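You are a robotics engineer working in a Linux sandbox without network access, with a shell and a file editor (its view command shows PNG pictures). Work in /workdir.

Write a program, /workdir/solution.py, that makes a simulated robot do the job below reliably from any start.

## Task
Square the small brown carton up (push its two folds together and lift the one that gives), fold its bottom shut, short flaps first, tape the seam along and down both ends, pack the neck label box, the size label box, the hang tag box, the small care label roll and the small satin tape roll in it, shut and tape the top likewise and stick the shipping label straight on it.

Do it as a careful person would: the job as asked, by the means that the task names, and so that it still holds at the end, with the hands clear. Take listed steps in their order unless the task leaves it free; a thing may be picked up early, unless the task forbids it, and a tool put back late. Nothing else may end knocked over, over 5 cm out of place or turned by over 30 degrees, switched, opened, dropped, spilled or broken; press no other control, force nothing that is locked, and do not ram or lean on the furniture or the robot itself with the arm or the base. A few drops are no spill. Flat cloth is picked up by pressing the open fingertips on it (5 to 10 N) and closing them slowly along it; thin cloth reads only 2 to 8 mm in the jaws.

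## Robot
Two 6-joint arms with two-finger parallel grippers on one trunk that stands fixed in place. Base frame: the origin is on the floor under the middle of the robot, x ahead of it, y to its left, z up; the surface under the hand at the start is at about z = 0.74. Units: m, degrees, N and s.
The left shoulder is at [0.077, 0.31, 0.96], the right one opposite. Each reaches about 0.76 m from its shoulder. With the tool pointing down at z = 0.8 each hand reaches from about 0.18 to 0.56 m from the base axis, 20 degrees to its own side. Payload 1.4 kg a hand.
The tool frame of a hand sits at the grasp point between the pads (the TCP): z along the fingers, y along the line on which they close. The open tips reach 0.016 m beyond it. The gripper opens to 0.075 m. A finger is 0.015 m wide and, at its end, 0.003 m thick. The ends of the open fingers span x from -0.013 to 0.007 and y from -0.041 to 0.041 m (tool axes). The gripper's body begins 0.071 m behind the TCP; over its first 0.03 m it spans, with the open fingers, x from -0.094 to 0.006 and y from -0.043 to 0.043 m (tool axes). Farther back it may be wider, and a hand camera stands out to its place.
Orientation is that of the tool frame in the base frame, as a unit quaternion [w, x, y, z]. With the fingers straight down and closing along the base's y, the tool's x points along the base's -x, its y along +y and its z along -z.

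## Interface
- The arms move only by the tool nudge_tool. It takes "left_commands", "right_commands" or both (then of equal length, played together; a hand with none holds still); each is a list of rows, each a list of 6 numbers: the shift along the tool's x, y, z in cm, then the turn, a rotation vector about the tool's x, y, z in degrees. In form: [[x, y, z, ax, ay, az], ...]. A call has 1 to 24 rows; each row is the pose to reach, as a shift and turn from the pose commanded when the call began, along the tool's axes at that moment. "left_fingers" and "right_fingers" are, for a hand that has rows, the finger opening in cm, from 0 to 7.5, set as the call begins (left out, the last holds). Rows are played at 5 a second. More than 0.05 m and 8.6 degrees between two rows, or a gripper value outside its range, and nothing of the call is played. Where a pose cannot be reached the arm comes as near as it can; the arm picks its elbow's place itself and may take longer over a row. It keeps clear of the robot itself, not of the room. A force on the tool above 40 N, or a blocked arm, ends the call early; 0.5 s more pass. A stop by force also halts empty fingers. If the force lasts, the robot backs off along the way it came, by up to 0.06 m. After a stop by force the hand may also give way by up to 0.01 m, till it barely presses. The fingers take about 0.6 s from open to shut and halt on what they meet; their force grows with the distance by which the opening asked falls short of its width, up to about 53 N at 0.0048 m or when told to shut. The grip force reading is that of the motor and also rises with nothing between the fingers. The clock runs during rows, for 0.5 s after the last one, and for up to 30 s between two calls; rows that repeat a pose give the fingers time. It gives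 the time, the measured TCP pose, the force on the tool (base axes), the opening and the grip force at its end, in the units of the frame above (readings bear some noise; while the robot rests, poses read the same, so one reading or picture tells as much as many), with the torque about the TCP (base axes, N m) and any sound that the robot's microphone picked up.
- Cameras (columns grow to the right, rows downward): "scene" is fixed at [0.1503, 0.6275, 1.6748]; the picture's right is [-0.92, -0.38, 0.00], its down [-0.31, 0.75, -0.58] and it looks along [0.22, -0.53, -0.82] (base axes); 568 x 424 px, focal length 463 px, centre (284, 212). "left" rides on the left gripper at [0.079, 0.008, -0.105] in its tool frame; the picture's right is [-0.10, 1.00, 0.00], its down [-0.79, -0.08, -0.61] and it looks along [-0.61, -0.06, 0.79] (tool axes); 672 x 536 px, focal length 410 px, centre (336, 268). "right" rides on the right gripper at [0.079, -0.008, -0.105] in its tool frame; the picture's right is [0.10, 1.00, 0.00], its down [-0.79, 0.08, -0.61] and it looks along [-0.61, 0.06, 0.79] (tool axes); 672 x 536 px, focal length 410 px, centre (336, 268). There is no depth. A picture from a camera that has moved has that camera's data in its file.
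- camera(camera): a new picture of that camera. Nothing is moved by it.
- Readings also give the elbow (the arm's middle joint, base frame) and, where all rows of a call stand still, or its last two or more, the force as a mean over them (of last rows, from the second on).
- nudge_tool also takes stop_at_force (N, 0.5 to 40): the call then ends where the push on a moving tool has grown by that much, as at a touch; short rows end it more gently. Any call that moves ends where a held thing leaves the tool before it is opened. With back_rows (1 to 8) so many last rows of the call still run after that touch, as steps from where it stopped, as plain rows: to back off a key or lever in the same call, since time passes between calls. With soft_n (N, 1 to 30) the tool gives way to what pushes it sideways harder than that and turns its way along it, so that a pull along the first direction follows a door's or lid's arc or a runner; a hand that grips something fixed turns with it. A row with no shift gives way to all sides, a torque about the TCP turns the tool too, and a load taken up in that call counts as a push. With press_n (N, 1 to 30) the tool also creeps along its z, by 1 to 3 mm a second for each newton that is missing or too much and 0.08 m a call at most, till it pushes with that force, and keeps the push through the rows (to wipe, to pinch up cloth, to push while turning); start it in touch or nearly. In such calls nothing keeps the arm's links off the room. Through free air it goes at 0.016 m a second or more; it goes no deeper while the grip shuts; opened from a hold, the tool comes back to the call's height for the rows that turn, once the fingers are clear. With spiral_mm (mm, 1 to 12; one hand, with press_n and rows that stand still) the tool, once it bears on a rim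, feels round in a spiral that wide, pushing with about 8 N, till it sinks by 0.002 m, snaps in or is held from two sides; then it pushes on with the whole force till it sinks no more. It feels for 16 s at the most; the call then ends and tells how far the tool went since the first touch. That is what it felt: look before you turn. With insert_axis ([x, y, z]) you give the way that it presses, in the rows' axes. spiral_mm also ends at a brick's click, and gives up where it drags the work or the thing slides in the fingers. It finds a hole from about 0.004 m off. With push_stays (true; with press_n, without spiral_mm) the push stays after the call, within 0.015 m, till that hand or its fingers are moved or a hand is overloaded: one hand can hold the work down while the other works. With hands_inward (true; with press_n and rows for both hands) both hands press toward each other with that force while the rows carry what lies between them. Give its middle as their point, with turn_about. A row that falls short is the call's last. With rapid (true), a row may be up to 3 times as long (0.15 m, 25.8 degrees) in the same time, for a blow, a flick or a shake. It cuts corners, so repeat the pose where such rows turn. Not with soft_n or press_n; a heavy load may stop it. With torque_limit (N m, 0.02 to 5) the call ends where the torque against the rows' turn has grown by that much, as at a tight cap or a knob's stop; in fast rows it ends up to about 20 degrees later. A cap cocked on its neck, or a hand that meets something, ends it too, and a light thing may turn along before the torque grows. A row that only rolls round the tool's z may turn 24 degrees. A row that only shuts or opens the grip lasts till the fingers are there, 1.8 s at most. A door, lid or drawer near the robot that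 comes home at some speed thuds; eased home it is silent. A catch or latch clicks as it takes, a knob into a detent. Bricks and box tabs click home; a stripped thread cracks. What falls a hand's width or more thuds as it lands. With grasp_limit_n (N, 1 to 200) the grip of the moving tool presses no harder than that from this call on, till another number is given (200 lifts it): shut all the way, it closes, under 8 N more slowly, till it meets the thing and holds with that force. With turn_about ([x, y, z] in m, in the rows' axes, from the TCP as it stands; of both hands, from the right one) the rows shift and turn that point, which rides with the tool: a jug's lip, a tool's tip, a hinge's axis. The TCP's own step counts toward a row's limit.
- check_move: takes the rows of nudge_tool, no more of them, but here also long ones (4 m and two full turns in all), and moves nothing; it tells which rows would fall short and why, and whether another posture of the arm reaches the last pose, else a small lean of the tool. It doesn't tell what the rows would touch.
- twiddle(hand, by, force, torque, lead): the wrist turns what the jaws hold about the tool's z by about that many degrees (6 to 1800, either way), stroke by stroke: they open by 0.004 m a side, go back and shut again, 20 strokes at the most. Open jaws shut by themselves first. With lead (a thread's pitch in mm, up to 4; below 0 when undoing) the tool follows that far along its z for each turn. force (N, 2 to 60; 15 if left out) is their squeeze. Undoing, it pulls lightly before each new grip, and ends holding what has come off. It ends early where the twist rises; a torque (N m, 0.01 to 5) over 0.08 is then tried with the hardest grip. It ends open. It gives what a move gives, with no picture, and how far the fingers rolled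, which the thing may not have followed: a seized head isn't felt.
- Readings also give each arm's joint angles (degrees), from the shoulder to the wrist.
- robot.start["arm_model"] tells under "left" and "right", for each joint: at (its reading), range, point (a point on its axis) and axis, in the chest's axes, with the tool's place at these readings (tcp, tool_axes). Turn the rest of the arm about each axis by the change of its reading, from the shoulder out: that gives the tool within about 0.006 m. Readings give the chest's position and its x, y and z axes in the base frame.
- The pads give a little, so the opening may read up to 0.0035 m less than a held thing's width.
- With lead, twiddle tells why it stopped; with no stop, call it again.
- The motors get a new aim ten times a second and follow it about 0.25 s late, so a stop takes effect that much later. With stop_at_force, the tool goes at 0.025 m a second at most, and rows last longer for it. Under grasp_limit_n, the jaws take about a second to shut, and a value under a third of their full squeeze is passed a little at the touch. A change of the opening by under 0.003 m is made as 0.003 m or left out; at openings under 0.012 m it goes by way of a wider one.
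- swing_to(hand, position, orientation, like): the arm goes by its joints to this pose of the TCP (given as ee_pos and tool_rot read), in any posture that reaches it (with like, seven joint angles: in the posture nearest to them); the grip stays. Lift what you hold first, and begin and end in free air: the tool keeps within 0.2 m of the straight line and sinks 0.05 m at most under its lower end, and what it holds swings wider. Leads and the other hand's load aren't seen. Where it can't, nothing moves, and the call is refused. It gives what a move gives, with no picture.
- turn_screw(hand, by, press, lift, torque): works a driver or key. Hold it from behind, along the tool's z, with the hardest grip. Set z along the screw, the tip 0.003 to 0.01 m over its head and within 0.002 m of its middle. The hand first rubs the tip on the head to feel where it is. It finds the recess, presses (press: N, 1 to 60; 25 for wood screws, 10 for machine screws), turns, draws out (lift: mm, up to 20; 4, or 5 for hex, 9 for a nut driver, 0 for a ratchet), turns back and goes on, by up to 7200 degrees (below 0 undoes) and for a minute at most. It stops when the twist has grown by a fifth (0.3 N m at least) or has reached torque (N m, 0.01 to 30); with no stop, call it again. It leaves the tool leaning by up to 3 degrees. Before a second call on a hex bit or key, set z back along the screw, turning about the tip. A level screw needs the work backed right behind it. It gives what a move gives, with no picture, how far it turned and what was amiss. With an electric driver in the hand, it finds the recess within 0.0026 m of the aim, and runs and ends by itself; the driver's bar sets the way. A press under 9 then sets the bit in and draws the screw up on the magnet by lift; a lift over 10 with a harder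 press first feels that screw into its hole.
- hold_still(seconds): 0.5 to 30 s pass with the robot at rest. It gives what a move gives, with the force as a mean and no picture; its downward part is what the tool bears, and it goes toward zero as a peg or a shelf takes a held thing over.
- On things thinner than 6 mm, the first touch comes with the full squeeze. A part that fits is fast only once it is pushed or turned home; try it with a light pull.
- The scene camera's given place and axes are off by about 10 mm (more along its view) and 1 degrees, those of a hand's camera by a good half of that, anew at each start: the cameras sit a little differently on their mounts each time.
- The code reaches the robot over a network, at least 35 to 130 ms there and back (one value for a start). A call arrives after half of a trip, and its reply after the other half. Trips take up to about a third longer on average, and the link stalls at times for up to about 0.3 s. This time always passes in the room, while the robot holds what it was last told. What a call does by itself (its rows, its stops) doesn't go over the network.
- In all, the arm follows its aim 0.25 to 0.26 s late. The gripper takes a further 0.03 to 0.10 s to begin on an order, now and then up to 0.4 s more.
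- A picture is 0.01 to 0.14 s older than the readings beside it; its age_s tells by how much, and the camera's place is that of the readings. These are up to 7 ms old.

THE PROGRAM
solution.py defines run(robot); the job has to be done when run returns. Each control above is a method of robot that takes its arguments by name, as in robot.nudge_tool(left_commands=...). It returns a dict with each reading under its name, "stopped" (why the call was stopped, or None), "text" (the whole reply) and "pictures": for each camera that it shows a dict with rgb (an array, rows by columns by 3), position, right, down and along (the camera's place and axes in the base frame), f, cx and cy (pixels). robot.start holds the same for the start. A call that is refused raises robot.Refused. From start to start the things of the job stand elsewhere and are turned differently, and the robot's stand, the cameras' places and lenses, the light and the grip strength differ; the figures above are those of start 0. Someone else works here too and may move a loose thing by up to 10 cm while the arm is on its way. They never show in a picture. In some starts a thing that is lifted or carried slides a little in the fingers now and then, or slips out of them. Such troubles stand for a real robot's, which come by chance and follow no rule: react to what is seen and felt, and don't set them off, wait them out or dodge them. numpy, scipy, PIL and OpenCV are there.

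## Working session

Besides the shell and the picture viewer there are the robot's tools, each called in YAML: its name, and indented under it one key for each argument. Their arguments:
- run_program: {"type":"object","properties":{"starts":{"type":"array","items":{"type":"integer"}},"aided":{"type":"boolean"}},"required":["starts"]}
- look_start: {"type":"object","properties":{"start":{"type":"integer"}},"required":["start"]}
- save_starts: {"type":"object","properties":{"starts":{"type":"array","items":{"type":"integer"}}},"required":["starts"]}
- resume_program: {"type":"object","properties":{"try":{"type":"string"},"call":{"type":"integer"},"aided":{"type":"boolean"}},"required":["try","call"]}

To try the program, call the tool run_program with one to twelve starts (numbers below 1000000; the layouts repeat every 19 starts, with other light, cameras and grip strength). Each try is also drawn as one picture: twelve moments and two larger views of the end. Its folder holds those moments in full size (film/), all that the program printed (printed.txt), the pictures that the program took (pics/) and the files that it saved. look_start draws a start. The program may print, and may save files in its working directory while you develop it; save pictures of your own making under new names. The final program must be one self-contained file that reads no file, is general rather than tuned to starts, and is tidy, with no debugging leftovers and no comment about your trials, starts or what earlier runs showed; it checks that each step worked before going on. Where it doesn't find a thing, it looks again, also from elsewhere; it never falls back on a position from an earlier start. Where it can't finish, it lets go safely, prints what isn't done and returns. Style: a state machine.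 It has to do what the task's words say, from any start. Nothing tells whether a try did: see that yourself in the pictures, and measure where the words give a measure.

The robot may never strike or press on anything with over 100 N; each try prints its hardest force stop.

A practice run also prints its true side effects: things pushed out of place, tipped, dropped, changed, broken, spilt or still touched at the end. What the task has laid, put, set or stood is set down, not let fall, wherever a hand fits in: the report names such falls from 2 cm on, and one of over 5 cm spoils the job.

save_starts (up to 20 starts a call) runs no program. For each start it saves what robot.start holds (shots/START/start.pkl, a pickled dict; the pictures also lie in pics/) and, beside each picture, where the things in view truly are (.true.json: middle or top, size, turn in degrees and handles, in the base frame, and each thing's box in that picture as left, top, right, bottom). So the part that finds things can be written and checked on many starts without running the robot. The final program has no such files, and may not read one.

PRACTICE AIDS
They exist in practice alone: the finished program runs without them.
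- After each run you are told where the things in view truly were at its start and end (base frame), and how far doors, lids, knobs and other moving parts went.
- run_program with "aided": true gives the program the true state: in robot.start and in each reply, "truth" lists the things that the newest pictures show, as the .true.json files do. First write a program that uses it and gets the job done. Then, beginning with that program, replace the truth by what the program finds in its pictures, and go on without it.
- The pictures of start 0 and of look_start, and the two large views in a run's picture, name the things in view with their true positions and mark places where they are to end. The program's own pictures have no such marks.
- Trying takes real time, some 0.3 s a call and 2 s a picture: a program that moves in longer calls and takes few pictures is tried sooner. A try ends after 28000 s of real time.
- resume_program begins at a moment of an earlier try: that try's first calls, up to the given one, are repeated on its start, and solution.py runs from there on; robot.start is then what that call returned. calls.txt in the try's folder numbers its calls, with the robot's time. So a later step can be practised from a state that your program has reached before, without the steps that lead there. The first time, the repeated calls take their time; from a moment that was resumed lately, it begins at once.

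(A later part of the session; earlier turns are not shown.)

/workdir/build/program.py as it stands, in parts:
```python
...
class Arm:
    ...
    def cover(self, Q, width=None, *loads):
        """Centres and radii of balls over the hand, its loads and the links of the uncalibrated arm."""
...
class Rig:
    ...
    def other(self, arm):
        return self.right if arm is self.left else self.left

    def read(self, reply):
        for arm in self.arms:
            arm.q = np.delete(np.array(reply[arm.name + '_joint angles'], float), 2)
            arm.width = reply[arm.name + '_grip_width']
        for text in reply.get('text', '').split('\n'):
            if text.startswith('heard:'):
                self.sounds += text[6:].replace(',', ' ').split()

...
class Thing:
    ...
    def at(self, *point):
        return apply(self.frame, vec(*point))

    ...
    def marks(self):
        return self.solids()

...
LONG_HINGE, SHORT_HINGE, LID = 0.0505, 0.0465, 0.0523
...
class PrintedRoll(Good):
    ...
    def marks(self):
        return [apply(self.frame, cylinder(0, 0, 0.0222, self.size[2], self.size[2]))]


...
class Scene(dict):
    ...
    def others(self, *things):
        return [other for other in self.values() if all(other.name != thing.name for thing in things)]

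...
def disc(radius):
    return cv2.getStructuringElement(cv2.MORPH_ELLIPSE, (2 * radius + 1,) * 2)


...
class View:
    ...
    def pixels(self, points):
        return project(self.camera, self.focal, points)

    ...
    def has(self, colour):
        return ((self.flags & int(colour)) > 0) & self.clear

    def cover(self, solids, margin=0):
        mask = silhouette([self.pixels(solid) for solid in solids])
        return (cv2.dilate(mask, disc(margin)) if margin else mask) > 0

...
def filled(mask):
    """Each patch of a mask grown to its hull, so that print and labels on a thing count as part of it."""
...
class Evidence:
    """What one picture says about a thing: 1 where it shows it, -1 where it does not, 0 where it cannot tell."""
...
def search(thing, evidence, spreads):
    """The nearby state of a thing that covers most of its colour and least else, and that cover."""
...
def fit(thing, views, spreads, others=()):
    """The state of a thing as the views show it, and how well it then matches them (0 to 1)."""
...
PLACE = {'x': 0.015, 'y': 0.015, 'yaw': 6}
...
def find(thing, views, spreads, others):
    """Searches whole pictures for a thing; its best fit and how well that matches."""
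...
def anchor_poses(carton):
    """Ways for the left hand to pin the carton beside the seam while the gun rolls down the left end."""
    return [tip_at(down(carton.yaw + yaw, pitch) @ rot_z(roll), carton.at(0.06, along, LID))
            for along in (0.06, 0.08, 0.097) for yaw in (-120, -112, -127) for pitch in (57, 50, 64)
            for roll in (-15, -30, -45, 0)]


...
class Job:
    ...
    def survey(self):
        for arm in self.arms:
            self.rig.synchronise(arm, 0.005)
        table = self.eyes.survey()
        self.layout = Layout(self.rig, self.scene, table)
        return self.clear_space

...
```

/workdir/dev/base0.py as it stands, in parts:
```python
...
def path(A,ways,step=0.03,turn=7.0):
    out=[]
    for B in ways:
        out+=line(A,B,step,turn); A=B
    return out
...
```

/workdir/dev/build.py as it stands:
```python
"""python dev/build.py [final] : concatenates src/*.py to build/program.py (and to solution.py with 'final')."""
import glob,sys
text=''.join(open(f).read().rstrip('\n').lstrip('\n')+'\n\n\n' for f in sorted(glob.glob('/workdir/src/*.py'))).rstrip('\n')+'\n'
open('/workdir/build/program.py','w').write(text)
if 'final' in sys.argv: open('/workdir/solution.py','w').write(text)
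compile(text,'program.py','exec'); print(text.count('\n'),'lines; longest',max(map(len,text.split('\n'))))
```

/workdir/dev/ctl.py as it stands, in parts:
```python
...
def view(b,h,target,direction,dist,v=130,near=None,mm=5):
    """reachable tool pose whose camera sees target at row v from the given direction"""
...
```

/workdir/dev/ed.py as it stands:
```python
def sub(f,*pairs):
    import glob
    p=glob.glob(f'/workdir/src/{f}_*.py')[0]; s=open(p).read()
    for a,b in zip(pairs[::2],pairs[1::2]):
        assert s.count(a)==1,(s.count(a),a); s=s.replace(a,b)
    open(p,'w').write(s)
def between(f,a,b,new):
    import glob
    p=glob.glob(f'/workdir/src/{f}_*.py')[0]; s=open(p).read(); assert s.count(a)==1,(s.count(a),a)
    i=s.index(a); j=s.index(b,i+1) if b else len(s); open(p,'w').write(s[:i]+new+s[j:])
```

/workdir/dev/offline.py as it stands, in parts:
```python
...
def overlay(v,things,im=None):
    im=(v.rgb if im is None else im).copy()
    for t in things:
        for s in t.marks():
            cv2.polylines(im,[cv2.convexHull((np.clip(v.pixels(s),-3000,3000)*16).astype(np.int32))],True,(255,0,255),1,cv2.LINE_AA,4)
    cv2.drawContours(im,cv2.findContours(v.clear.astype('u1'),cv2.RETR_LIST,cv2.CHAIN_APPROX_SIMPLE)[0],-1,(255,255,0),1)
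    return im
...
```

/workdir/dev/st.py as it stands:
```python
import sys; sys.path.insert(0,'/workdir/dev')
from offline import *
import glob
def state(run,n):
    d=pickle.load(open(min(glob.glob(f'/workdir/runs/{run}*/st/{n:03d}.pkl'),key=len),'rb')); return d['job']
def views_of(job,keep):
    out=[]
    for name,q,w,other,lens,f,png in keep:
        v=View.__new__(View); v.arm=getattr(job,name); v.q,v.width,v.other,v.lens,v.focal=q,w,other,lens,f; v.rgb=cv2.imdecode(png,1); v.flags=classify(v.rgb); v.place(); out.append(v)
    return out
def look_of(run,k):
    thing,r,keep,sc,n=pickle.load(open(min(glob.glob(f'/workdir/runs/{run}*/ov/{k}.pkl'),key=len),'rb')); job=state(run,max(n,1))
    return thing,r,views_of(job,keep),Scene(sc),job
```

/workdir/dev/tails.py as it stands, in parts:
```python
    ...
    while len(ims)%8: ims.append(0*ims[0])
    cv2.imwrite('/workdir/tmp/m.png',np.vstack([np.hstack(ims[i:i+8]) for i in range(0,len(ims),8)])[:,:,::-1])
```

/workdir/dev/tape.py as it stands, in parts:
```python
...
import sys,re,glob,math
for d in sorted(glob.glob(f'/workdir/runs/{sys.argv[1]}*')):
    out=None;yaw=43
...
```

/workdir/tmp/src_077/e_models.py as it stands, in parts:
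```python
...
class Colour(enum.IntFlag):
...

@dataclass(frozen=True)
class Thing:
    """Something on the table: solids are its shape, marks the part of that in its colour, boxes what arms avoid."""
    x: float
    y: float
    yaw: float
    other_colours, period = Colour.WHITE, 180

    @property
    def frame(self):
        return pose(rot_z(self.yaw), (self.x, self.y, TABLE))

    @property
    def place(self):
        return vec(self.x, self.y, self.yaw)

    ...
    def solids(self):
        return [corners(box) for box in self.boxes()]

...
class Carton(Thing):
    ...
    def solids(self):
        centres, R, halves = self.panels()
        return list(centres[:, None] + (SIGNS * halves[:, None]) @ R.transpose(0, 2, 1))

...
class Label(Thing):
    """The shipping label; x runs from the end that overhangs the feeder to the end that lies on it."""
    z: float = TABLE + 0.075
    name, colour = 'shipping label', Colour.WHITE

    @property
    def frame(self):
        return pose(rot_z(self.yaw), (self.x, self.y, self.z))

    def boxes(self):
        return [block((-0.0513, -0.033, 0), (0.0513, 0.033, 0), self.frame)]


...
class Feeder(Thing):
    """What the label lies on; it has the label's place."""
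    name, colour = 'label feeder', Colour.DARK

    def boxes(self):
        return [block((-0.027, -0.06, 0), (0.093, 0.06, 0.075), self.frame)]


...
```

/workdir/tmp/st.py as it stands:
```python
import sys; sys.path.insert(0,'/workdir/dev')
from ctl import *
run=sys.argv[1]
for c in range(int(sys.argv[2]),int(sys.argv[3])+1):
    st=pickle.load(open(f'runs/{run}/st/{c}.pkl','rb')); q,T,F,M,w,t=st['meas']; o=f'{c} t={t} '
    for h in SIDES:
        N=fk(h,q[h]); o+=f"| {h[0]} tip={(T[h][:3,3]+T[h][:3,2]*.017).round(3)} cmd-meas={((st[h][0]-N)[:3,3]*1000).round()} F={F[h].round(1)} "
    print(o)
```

```bash
cd /workdir && python - <<'E'
import sys; sys.path.insert(0,'dev')
from ed import *
sub('i',"""carton.at(0.06, along, LID))
            for along in (0.06, 0.08, 0.097) for yaw in (-120, -112, -127) for pitch in (57, 50, 64)
            for roll in (-15, -30, -45, 0)]""","""carton.at(0.06, 0.091, LID))
            for yaw in (-112, -120, -104, -127) for pitch in (57, 64, 50) for roll in (-30, -15, -45, 0)]""")
E
python dev/build.py
grep -n "shipping label" runs/077_start17/log.txt | cut -c1-110 | head -20; grep -n "shipping label" runs/077_start2/log.txt | cut -c1-110 | head -24
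```

```text
2677 lines; longest 119
26: 64    85     find q0.57 shipping label (527,-363) -21.9 | err (1,-1) z815 -0 tilt 0 [ov2]
28: 73    96     find q0.49 shipping label (528,-367) -21.5 | err (0,3) z815 -1 tilt 0 [ov3]
30: 79   100     find q0.47 shipping label (528,-364) -21.2 | err (-0,1) z815 -1 tilt 0 [ov4]
32: 83   104     find q0.47 shipping label (527,-363) -21.3 | err (1,-1) z815 -1 tilt 0 [ov5]
34: 92   110     find q0.36 shipping label (904,-217) -86.4 | err (-376,-146) z815 64 tilt 0 [ov6]
35: 92   110     find q0.00 shipping label (600,-300) 0.0 | err (-72,-63) z815 -22 tilt 0 [ov7]
37: 96   114     find q0.62 shipping label (526,-364) -22.0 | err (2,1) z815 -0 tilt 0 [ov8]
39: 98   116     find q0.49 shipping label (529,-365) -21.4 | err (-1,2) z815 -1 tilt 0 [ov9]
41:107   124     find q0.47 shipping label (528,-367) -20.9 | err (-0,3) z815 -1 tilt 0 [ov10]
43:116   130     find q0.45 shipping label (528,-362) -21.0 | err (0,-1) z815 -1 tilt 0 [ov11]
45:118   134     find q0.53 shipping label (523,-360) -19.6 | err (5,-3) z815 -2 tilt 0 [ov12]
47:126   142     find q0.49 shipping label (527,-365) -21.5 | err (1,2) z815 -1 tilt 0 [ov13]
49:128   145     find q0.48 shipping label (521,-374) -9.7 | err (7,11) z815 -12 tilt 0 [ov14]
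51:130   148     find q0.46 shipping label (528,-365) -21.4 | err (0,2) z815 -1 tilt 0 [ov15]
53:132   153     find q0.18 shipping label (543,111) -6.9 | err (-15,-475) z815 -15 tilt 0 [ov16]
55:136   157     find q0.35 shipping label (329,187) -53.5 | err (199,-551) z815 31 tilt 0 [ov17]
57:138   160     find q0.51 shipping label (396,290) -33.0 | err (132,-654) z815 11 tilt 0 [ov18]
59:140   164     find q0.00 shipping label (600,-300) 0.0 | err (-72,-63) z815 -22 tilt 0 [ov19]
61:142   166     find q0.05 shipping label (328,180) 73.5 | err (200,-544) z815 84 tilt 0 [ov20]
63:144   169     find q0.00 shipping label (600,-300) 0.0 | err (-72,-63) z815 -22 tilt 0 [ov21]
26: 69    91     find q0.92 shipping label (704,-263) 12.7 | err (-3,2) z815 0 tilt 0 [ov2]
407:520   916     fit q0.00 shipping label (704,-263) 12.7 | err (-3,2) z815 0 tilt 0 [ov45]
408:520   916     find q0.00 shipping label (704,-263) 12.7 | err (-3,2) z815 0 tilt 0 [ov46]
410:522   918     fit q0.00 shipping label (704,-263) 12.7 | err (-3,2) z815 0 tilt 0 [ov47]
411:522   918     find q0.00 shipping label (704,-263) 12.7 | err (-3,2) z815 0 tilt 0 [ov48]
413:524   920     find q0.00 shipping label (704,-263) 12.7 | err (-3,2) z815 0 tilt 0 [ov49]
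415:528   924     find q0.00 shipping label (704,-263) 12.7 | err (-3,2) z815 0 tilt 0 [ov50]
417:537   932     find q0.00 shipping label (704,-263) 12.7 | err (-3,2) z815 0 tilt 0 [ov51]
419:546   940     find q0.25 shipping label (237,-155) -57.6 | err (463,-107) z815 70 tilt 0 [ov52]
421:548   943     find q0.00 shipping label (704,-263) 12.7 | err (-3,2) z815 0 tilt 0 [ov53]
423:550   946     find q0.00 shipping label (704,-263) 12.7 | err (-3,2) z815 0 tilt 0 [ov54]
425:552   951     find q0.00 shipping label (704,-263) 12.7 | err (-3,2) z815 0 tilt 0 [ov55]
427:558   958     find q0.00 shipping label (704,-263) 12.7 | err (-3,2) z815 0 tilt 0 [ov56]
429:567   966     find q0.00 shipping label (704,-263) 12.7 | err (-3,2) z815 0 tilt 0 [ov57]
431:571   970     find q0.00 shipping label (704,-263) 12.7 | err (-3,2) z815 0 tilt 0 [ov58]
433:575   976     find q0.00 shipping label (704,-263) 12.7 | err (-3,2) z815 0 tilt 0 [ov59]
435:577   981     find q0.00 shipping label (704,-263) 12.7 | err (-3,2) z815 0 tilt 0 [ov60]
437:580   988     find q0.00 shipping label (704,-263) 12.7 | err (-3,2) z815 0 tilt 0 [ov61]
438:580   988 PRINT stick_label: the shipping label was not found
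446:587   997     fit q0.00 shipping label (437,4) 136.1 | err (264,-266) z815 57 tilt 0 [ov63]
447:587   997     find q0.00 shipping label (437,4) 136.1 | err (264,-266) z815 57 tilt 0 [ov64]
449:589   999     fit q0.00 shipping label (437,4) 136.1 | err (264,-266) z815 57 tilt 0 [ov65]
450:589   999     find q0.00 shipping label (437,4) 136.1 | err (264,-266) z815 57 tilt 0 [ov66]
452:591  1003     fit q0.78 shipping label (704,-261) 13.1 | err (-3,-1) z815 -0 tilt 0 [ov67]
```

```bash
cd /workdir && sed -n '1,140p' src/g_fitting.py
```

```text
# -------------------------------------------------------------------------------- fitting models to pictures

def filled(mask):
    """Each patch of a mask grown to its hull, so that print and labels on a thing count as part of it."""
    mask = cv2.morphologyEx(mask.astype(np.uint8), cv2.MORPH_OPEN, disc(1))
    for contour in cv2.findContours(cv2.dilate(mask, disc(2)), cv2.RETR_EXTERNAL, cv2.CHAIN_APPROX_SIMPLE)[0]:
        patch = cv2.drawContours(np.zeros_like(mask), [contour], 0, 1, -1) & mask
        cv2.fillConvexPoly(mask, cv2.convexHull(cv2.findNonZero(patch)), 1)
    return mask > 0


class Evidence:
    """What one picture says about a thing: 1 where it shows it, -1 where it does not, 0 where it cannot tell."""

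    def __init__(self, view, thing, others=()):
        self.view = view
        unknown = ~view.clear | view.cover([solid for other in others for solid in other.solids()], 3)
        wanted = view.has(thing.colour) & ~unknown
        if not isinstance(thing, Label):
            unknown |= view.has(Colour.DARK)
        if not isinstance(thing, (Carton, Gun)):
            wanted = filled(wanted)
        self.score = np.where(wanted, 1, np.where(unknown, 0, -1)).astype(np.int8)
        self.coarse = cv2.resize(self.score.astype(np.float32), None, fx=0.5, fy=0.5, interpolation=cv2.INTER_AREA)

    def amount(self, point, radius):
        """How many pixels show the colour near a point."""
        return (self.view.cover([point + radius * SPHERE]) & (self.score > 0)).sum()

    def overlap(self, solids):
        mask = silhouette([self.view.pixels(solid) for solid in solids], 0.5)
        return cv2.mean(self.coarse, mask)[0] * cv2.countNonZero(mask)

    def edges(self, solids, camera, reach):
        """Samples of the model's outline that the picture could show, and the nearest edge to each."""
        pixels = [project(camera, self.view.focal, solid) for solid in solids]
        flat, samples, first = np.vstack(pixels), [], 0
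        for own in pixels:
            hull = cv2.convexHull(own.astype(np.float32), returnPoints=False).ravel() + first
            for i, j in zip(hull, np.roll(hull, -1)):
                count = int(min(math.dist(flat[i], flat[j]), 900) / 6 + 0.7)
                samples += [(i, j, (k + 0.5) / count) for k in range(count)]
            first += len(own)
        i, j, t = np.reshape(samples, (-1, 3)).T
        i, j, t = i.astype(int), j.astype(int), t[:, None]
        way = flat[j] - flat[i]
        at, normal = flat[i] + way * t, unit(way[:, ::-1] * (1, -1))
        outer = lookup(silhouette(pixels), at[:, None] + normal[:, None] * vec(2, 4)[:, None]).max(1) == 0
        offsets = np.arange(-reach - 4, reach + 5)
        profile = lookup(self.score, at[:, None] + normal[:, None] * offsets[:, None]).astype(int)
        windows = np.lib.stride_tricks.sliding_window_view(profile, 9, axis=1)
        step = windows @ (0, 1, 1, 1, 0, -1, -1, -1, -1)
        best = np.argmax(np.where(step >= 5, step - 0.2 * np.abs(offsets[4:-4]), -99), axis=1)
        found = outer & (step.max(1) >= 5)
        testable = outer & (found | np.all(profile[:, reach:reach + 9:4] != 0, axis=1))
        near = at[found] + normal[found] * offsets[4:-4][best[found], None]
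        return Edges(i[found], j[found], t[found], normal[found], self.sharpened(near, normal[found]), testable.sum())

    def sharpened(self, pixels, normals):
        """Moves each point along its normal to where the colour is halfway between inside and outside."""
        if not len(pixels):
            return pixels
        places = (pixels[:, None] + normals[:, None] * np.linspace(-3.5, 3.5, 15)[:, None]).astype(np.float32)
        colours = cv2.remap(self.view.rgb, places[..., 0], places[..., 1], cv2.INTER_LINEAR).astype(float)
        colours -= 0.8 * colours.mean(2, keepdims=True)
        inside, outside = colours[:, :3].mean(1, keepdims=True), colours[:, -3:].mean(1, keepdims=True)
        share = ((colours - outside) * (inside - outside)).sum(2) / (((inside - outside) ** 2).sum(2) + 1)
        return pixels + normals * (np.clip(share, 0, 1).sum(1, keepdims=True) / 2 - 3.75)


@dataclass
class Edges:
    """Edge points of a picture, each tied to a place between two corners of the model."""
    first: np.ndarray
    second: np.ndarray
    share: np.ndarray
    normals: np.ndarray
    pixels: np.ndarray
    testable: int

    def misses(self, corner_pixels):
        a, b = corner_pixels[self.first], corner_pixels[self.second]
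        return ((a + (b - a) * self.share - self.pixels) * self.normals).sum(1)


STAGES = ((18, 7.0), (9, 3.5), (5, 2.0), (3, 1.2))


def adjust(misses, x, scale):
    """Robust least squares for unknowns whose prior is zero with unit spread; also what the data tell of them."""
    for _ in range(3):
        r = misses(x)
        J = np.column_stack([(misses(x + 1e-3 * e) - r) / 1e-3 for e in np.eye(len(x))])
        weights = 1 / ((1 + (r / scale) ** 2) * scale) ** 2
        information = J.T @ (J * weights[:, None])
        x = x - np.linalg.solve(information + np.eye(len(x)), J.T @ (weights * r) + x)
    return x, information


def varied(thing, spreads, x):
    return replace(thing, **{key: getattr(thing, key) + spread * float(v)
                             for (key, spread), v in zip(spreads.items(), x)})


def search(thing, evidence, spreads):
    """The nearby state of a thing that covers most of its colour and least else, and that cover."""
    def cost(x):
        solids = varied(thing, spreads, x).marks()
        return -sum(item.overlap(solids) for item in evidence) / size + 0.01 * x @ x

    size = 1 + sum(item.view.cover(thing.marks()).sum() for item in evidence) / 4
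    count = len(spreads)
    simplex = np.vstack([np.zeros(count), np.eye(count)]) - 0.3
    result = minimize(cost, simplex[0], method='Nelder-Mead',
                      options={'initial_simplex': simplex, 'xatol': 0.04, 'fatol': 0.004, 'maxfev': 50 * count})
    return varied(thing, spreads, result.x), -result.fun * size


def refine(thing, evidence, spreads, start=None):
    """Fits a thing's outline to the edges; also the share of the outline that then lies on an edge."""
    def misses(x):
        points = varied(thing, spreads, x).points()
        slips = 1.5 * x[len(spreads):].reshape(-1, 2)
        return np.concatenate([found.misses(item.view.pixels(points) + slip)
                               for item, found, slip in zip(evidence, edges, slips)])

    x = np.r_[[(getattr(start or thing, key) - getattr(thing, key)) / spread for key, spread in spreads.items()],
              np.zeros(2 * len(evidence))]
    for reach, scale in STAGES:
        solids = varied(thing, spreads, x).marks()
        edges = [item.edges(solids, item.view.camera, reach + 2) for item in evidence]
        x = adjust(misses, x, scale)[0]
    ranges = [math.dist(item.view.camera[:3, 3], thing.at(0, 0, 0)) for item in evidence]
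    tolerance = np.repeat(np.maximum(2, 0.7 / np.array(ranges)), [len(found.first) for found in edges])
    matched = (np.abs(misses(x)) < tolerance).sum()
    return varied(thing, spreads, x), matched / (8 + sum(found.testable for found in edges))
```

```bash
cd /workdir && cat > tmp/labshow.py <<'E'
import sys; sys.path.insert(0,'/workdir/dev')
from st import *
np.set_printoptions(suppress=True,precision=2,linewidth=200)
def chroma(rgb):
    red, green, blue = np.log(cv2.GaussianBlur(rgb, (0, 0), 1.0).astype(np.float32) + 8).transpose(2, 0, 1)
    return red - blue + 0.3, green - (red + blue) / 2, (red + green + blue) / 3 - 4.9
tops=[];bots=[]
for a in sys.argv[1:]:
    run,k=a.split(':'); thing,r,views,sc,job=look_of(run.replace('_','_start'),int(k)); v=views[-1]; L=r[0]
    c=v.pixels(L.at(0,0,0)[None])[0].astype(int); x0,y0=np.clip(c-110,0,(672-220,536-220)); s=np.s_[y0:y0+220,x0:x0+220]
    w,l,li=chroma(v.rgb); m=v.cover(L.marks()); top=m&(li>np.percentile(li[m],50)); t=(np.abs(w+0.09)<0.21)&(np.abs(l)<0.1)&(li>-0.5)
    print(a,'label warm',np.percentile(w[top],(5,50,95)),'leafy',np.median(l[top]).round(2),'light',np.percentile(li[top],(5,50,95)),'| table %.2f'%t.mean(),np.median(np.c_[w[t],l[t],li[t]],axis=0))
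    tops.append(overlay(v,[L])[s]); e=Evidence(v,L,sc.others(L)).score; bots.append(np.repeat(((e+1)*127).astype(np.uint8)[s][...,None],3,2))
cv2.imwrite('/workdir/tmp/m.png',np.vstack([np.hstack(tops),np.hstack(bots)])[:,:,::-1])
E
python tmp/labshow.py 077_17:3 077_17:4 077_17:9 077_2:45 077_2:47 077_2:67
```

```text
077_17:3 label warm [0.35 0.37 0.38] leafy 0.0 light [0.38 0.43 0.51] | table 0.16 [ 0.11  0.01 -0.16]
077_17:4 label warm [0.36 0.37 0.38] leafy -0.0 light [0.4  0.44 0.49] | table 0.15 [ 0.1   0.   -0.23]
077_17:9 label warm [0.35 0.37 0.37] leafy 0.0 light [0.41 0.45 0.5 ] | table 0.15 [ 0.1   0.   -0.24]
077_2:45 label warm [0.23 0.25 0.26] leafy 0.01 light [0.37 0.39 0.42] | table 0.43 [ 0.01  0.01 -0.23]
077_2:47 label warm [0.22 0.23 0.25] leafy 0.02 light [0.22 0.25 0.31] | table 0.36 [ 0.01  0.01 -0.21]
077_2:67 label warm [0.23 0.25 0.26] leafy 0.01 light [0.23 0.29 0.35] | table 0.41 [ 0.01  0.01 -0.2 ]
```

View /workdir/tmp/m.png

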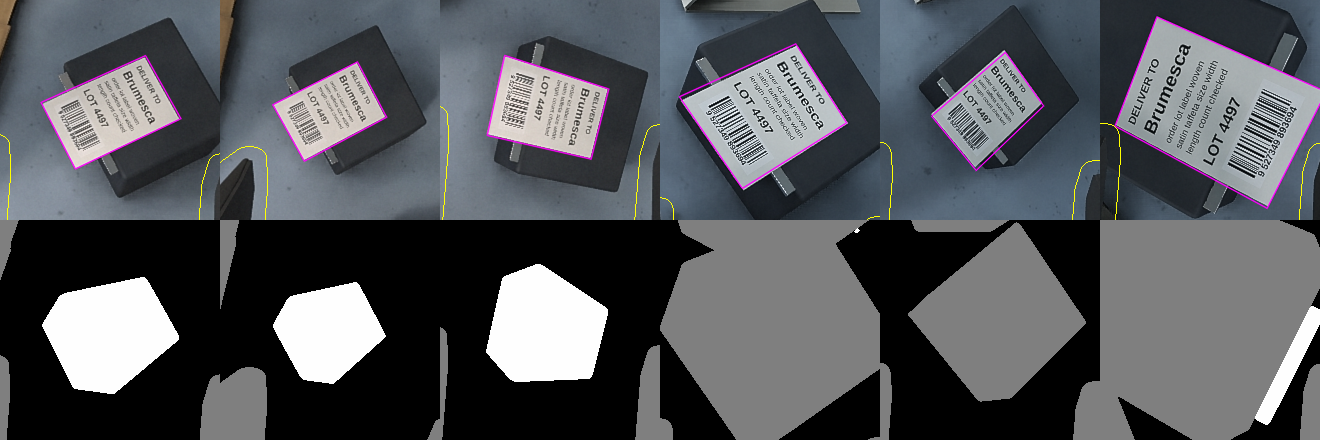

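```bash
cd /workdir && sed -n '140,175p' src/g_fitting.py; grep "shipping label" runs/077_start2/log.txt | tail -3 | cut -c1-120;  grep "shipping label" runs/077_start13/log.txt | tail -3 | cut -c1-120
```

```text
def fit(thing, views, spreads, others=()):
    """The state of a thing as the views show it, and how well it then matches them (0 to 1)."""
    def matters(other, view):
        nearer = math.dist(other.at(0, 0, 0), view.camera[:3, 3]) < math.dist(thing.at(0, 0, 0), view.camera[:3, 3])
        return nearer or (other.colour | other.other_colours) & thing.colour

    evidence = [Evidence(view, thing, [other for other in others if matters(other, view)]) for view in views]
    return refine(thing, evidence, spreads, search(thing, evidence, spreads)[0])


# --------------------------------------------------------------------------------------------- calibration

ARM_SPREADS = np.r_[1, 1, 1.5, 3.5, 3.5, 3.5, [0.01] * 3, [0.6] * 3, [0.006] * 3, [0.7] * 3]
SIGHTING_SPREADS = vec(0.03, 0.03, 0.03, 6, 6, 6)
SIGHTING_NOISE = vec(0.0006, 0.0006, 0.0006, 0.12, 0.12, 0.12)
TIP_CORNER = vec(0.005, 0.0025, 0.017)


def nudge(x):
    return pose(turned(x[3:6]), x[:3])


def sighting(view, carton, roughly):
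    """The camera's pose in the frame of the flat carton, with the weights of its six errors, or None."""
    evidence = Evidence(view, carton)
    if roughly:
        carton = search(carton, [evidence], {'x': 0.04, 'y': 0.04, 'yaw': 6})[0]
    solids, points, x = carton.solids(), carton.points(), np.zeros(6)

    def misses(y):
        return edges.misses(project(view.camera @ nudge(y * SIGHTING_SPREADS), view.focal, points))

    for reach, scale in STAGES:
        edges = evidence.edges(solids, view.camera @ nudge(x * SIGHTING_SPREADS), reach)
        x, information = adjust(misses, x, scale)
591  1003     fit q0.78 shipping label (704,-261) 13.1 | err (-3,-1) z815 -0 tilt 0 [ov67]
596  1009     fit q0.78 shipping label (704,-261) 12.9 | err (-3,-1) z815 -0 tilt 0 [ov68]
624  1062     fit q0.90 shipping label (440,7) 137.1 | err (-2,2) z845 -0 tilt 0 [ov70]
448   857     find q0.00 shipping label (707,-253) -13.7 | err (-9,2) z815 -0 tilt 0 [ov52]
454   861     fit q0.67 shipping label (710,-253) -13.9 | err (-12,2) z815 -0 tilt 0 [ov53]
481   910     fit q0.90 shipping label (444,-12) 113.3 | err (-9,1) z845 1 tilt 0 [ov55]
```

```bash
cd /workdir && python - <<'E'
import sys; sys.path.insert(0,'dev')
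from ed import *
sub('g',"""class Evidence:
""","""def closed(mask):
    \"\"\"A mask with its holes and narrow gaps filled.\"\"\"
    mask = cv2.morphologyEx(mask.astype(np.uint8), cv2.MORPH_CLOSE, disc(4))
    cv2.drawContours(mask, cv2.findContours(mask, cv2.RETR_EXTERNAL, cv2.CHAIN_APPROX_SIMPLE)[0], -1, 1, -1)
    return cv2.morphologyEx(mask, cv2.MORPH_OPEN, disc(2)) > 0


class Evidence:
""","""        unknown = ~view.clear | view.cover([solid for other in others for solid in other.solids()], 3)
        wanted = view.has(thing.colour) & ~unknown
        if not isinstance(thing, Label):
            unknown |= view.has(Colour.DARK)
        if not isinstance(thing, (Carton, Gun)):
            wanted = filled(wanted)
""","""        hiding = [solid for other in others if not isinstance(other, thing.supports) for solid in other.solids()]
        unknown = ~view.clear | view.cover(hiding, 3)
        wanted = view.has(thing.colour) & ~unknown
        if isinstance(thing, Label):
            wanted = closed(wanted)
        else:
            unknown |= view.has(Colour.DARK)
        if isinstance(thing, (Good, Board)):
            wanted = filled(wanted)
""")
import re
p='src/e_models.py'; s=open(p).read()
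i=s.index('@dataclass(frozen=True)\nclass Label'); j=s.index('@dataclass(frozen=True)\nclass Feeder'); k=s.index('@dataclass(frozen=True)\nclass Board')
s=s[:i]+s[j:k]+s[i:j]+s[k:]; open(p,'w').write(s)
sub('e',"    other_colours, period = Colour.WHITE, 180\n","    other_colours, period, supports = Colour.WHITE, 180, ()\n",
"name, colour = 'shipping label', Colour.WHITE","name, colour, supports = 'shipping label', Colour.WHITE, (Feeder, Carton)",
'''"""What the label lies on; it has the label's place."""''','''"""What the shipping label lies on; it has the label's place."""''')
E
python dev/build.py; cat > tmp/labtest.py <<'E'
import sys,re,os; sys.path.insert(0,'/workdir/dev')
from st import *
for d in sorted(glob.glob('/workdir/runs/07[2-7]_*')):
    out=[]
    if not os.path.exists(d+'/log.txt'): continue
    for l in open(d+'/log.txt'):
        m=re.search(r'(fit|find) q([\d.]+) shipping label.*err \((-?\d+),(-?\d+)\).*\[ov(\d+)\]',l)
        if m and os.path.exists(f'{d}/ov/{m[5]}.pkl') and abs(int(m[3]))+abs(int(m[4]))<30 and len(out)<7:
            try: thing,r,views,sc,job=look_of(os.path.basename(d),int(m[5]))
            except Exception as e: continue
            f=(fit(thing,views,PLACE,sc.others(thing)) if m[1]=='fit' else find(thing,views,{},sc.others(thing)))
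            out.append(f'{m[1]}{m[2]}>{f[1]:.2f}({1000*math.dist(f[0].place[:2],r[0].place[:2]):.0f})')
    if out: print(d[14:],*out)
E
python tmp/labtest.py
```

```text
2687 lines; longest 119
072_start6 find0.93>0.92(0)
076_start17 find0.50>0.86(0) find0.50>0.84(1) find0.45>0.87(0) find0.75>0.75(0)
077_start13 fit0.00>0.79(3) find0.00>0.79(4) fit0.67>0.89(1) fit0.90>0.90(0)
077_start17 find0.49>0.86(0) find0.47>0.84(0) find0.47>0.87(0) find0.62>0.86(0) find0.49>0.83(0) find0.47>0.84(0) find0.45>0.85(1)
077_start2 fit0.00>0.87(2) find0.00>0.87(2) fit0.00>0.92(1) find0.00>0.92(1) find0.00>0.84(2) find0.00>0.71(3) find0.00>0.00(0)
077_start6 find0.88>0.87(0)
```

```bash
cd /workdir && cat > dev/goods.py <<'E'
"python dev/goods.py RUNGLOB: the fits of each pick (q, error mm) and the lags on insertion"
import sys,re,glob
for d in sorted(glob.glob(f'/workdir/runs/{sys.argv[1]}*')):
    out=[];cur=None
    for l in open(d+'/log.txt'):
        w=l.split()
        if len(w)<4: continue
        if w[2]=='STATE': cur=w[4]; out.append('\n  '+w[0]+cur[:1] if cur in('pack','clear_space') else ''); continue
        if cur not in('pack','clear_space'): continue
        m=re.search(r'(fit|find) q([\d.]+) (\w+).*?\|(?: err \((-?\d+),(-?\d+)\) z(\d+) (-?\d+))?',l)
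        if m: out.append(f'{m[3][:4]} {m[1]}{m[2]}'+(f'({m[4]},{m[5]},{m[7]})' if m[4] else ''))
        if w[2].startswith('pack:'): out.append(re.search(r'lag(\S+)',l)[1])
        if w[2]=='HELD': out.append(' '.join(w[2:]))
    print(d[14:],re.sub(r' +',' ',' '.join(out)).replace('\n','|') if '-1' in sys.argv else re.sub(r' +',' ',' '.join(out)))
E
python dev/goods.py 077_start13 -1;python dev/goods.py 077_start2 -1; python dev/goods.py 077_start4 -1; python dev/goods.py 077_start12 -1;  python dev/goods.py 077_start6 -1; python dev/goods.py 077_start8 -1
```

```text
077_start13  | 45c neck fit0.94(-11,0,0) neck fit0.93(-12,-3,1) | 56c care fit0.00(-9,2,89) care find0.00(-9,2,89) care fit0.78(-14,-0,89) care fit0.88(-9,-2,89) | 72c | 254p neck fit0.90(-12,-3,1) (-2,5,-6) (3,-2,-1) | 267p size fit0.91(-12,0,-0) (2,5,-3) (-3,2,-13) | 280p hang fit0.93(-15,1,1) hang fit0.56(-13,-2,0) | 291p hang fit0.82(-9,1,0) (-5,-1,-1) (1,4,-3) | 305p care fit0.87(-9,-4,89) (-4,5,-2) (-0,4,-1) | 319p sati fit0.91(-8,-2,85) (-3,3,-3) (1,3,2) | 332p 
077_start2  | 69c neck fit0.91(-0,-0,0) neck fit0.93(-0,-1,-0) | 80c care fit0.88(2,1,48) care fit0.88(2,-0,48) | 93c | 322p neck fit0.91(-1,-3,-0) (-4,3,-5) (1,-2,-7) | 335p size fit0.91(2,-3,-1) (1,2,-4) (-2,-4,1) | 350p hang fit0.93(1,0,0) (-5,-0,-4) (2,5,-1) | 363p care fit0.88(3,-1,47) (-8,7,-3) (1,2,-1) | 377p sati fit0.91(-0,-1,-68) sati fit0.92(-0,-2,-68) | 390p sati fit0.88(1,-2,22) (-6,10,2) (1,1,0) | 403p 
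077_start4  | 75c neck fit0.87(-6,-7,-1) neck fit0.88(-8,-5,-0) | 87c hang fit0.92(-10,-4,-0) hang fit0.93(-9,-4,-0) | 98c sati fit0.88(-9,-2,18) sati fit0.87(-10,-4,19) | 111c | 477p neck fit0.22(-7,-8,-0) neck find0.42(1,-10,-18) neck fit0.87(-5,-6,-1) (-4,4,-3) (1,-2,-5) | 495p size fit0.91(-9,-7,-1) (4,4,0) (-0,-6,-0) | 517p hang fit0.91(-7,-2,-0) (-4,-1,-3) (2,4,-1) | 531p care fit0.87(-6,-5,43) (-5,5,-4) (2,4,-0) | 545p sati fit0.88(-8,-4,-72) (-3,-1,-3) (-0,2,0) | 565p 
077_start12  | 66c neck fit0.94(-5,2,1) neck fit0.93(-11,3,1) | 78c care fit0.87(-3,4,48) care fit0.88(-7,5,50) | 89c 
077_start6  | 53c neck fit0.94(1,2,1) neck fit0.88(0,-3,-0) | 64c sati fit0.84(4,-1,-39) sati fit0.84(-1,-0,-38) | 75c 
077_start8  | 56c neck fit0.92(2,2,-1) neck fit0.93(0,-4,-0) | 67c size fit0.89(-2,-3,0) size fit0.82(-3,-1,-1) | 80c hang fit0.61(-5,-4,-0) hang fit0.49(-7,5,16) hang find0.79(-2,-5,-0) | 91c hang fit0.77(-3,-1,1) hang fit0.76(-6,-7,-0) | 102c care fit0.00(81,22,19) care find0.00(81,22,19) care fit0.00(81,22,19) care find0.78(-3,-3,19) | 109c care fit0.88(1,-4,14) care fit0.87(1,-3,16) | 122c sati fit0.90(-1,-0,81) sati fit0.89(1,-3,81) | 133c 
```

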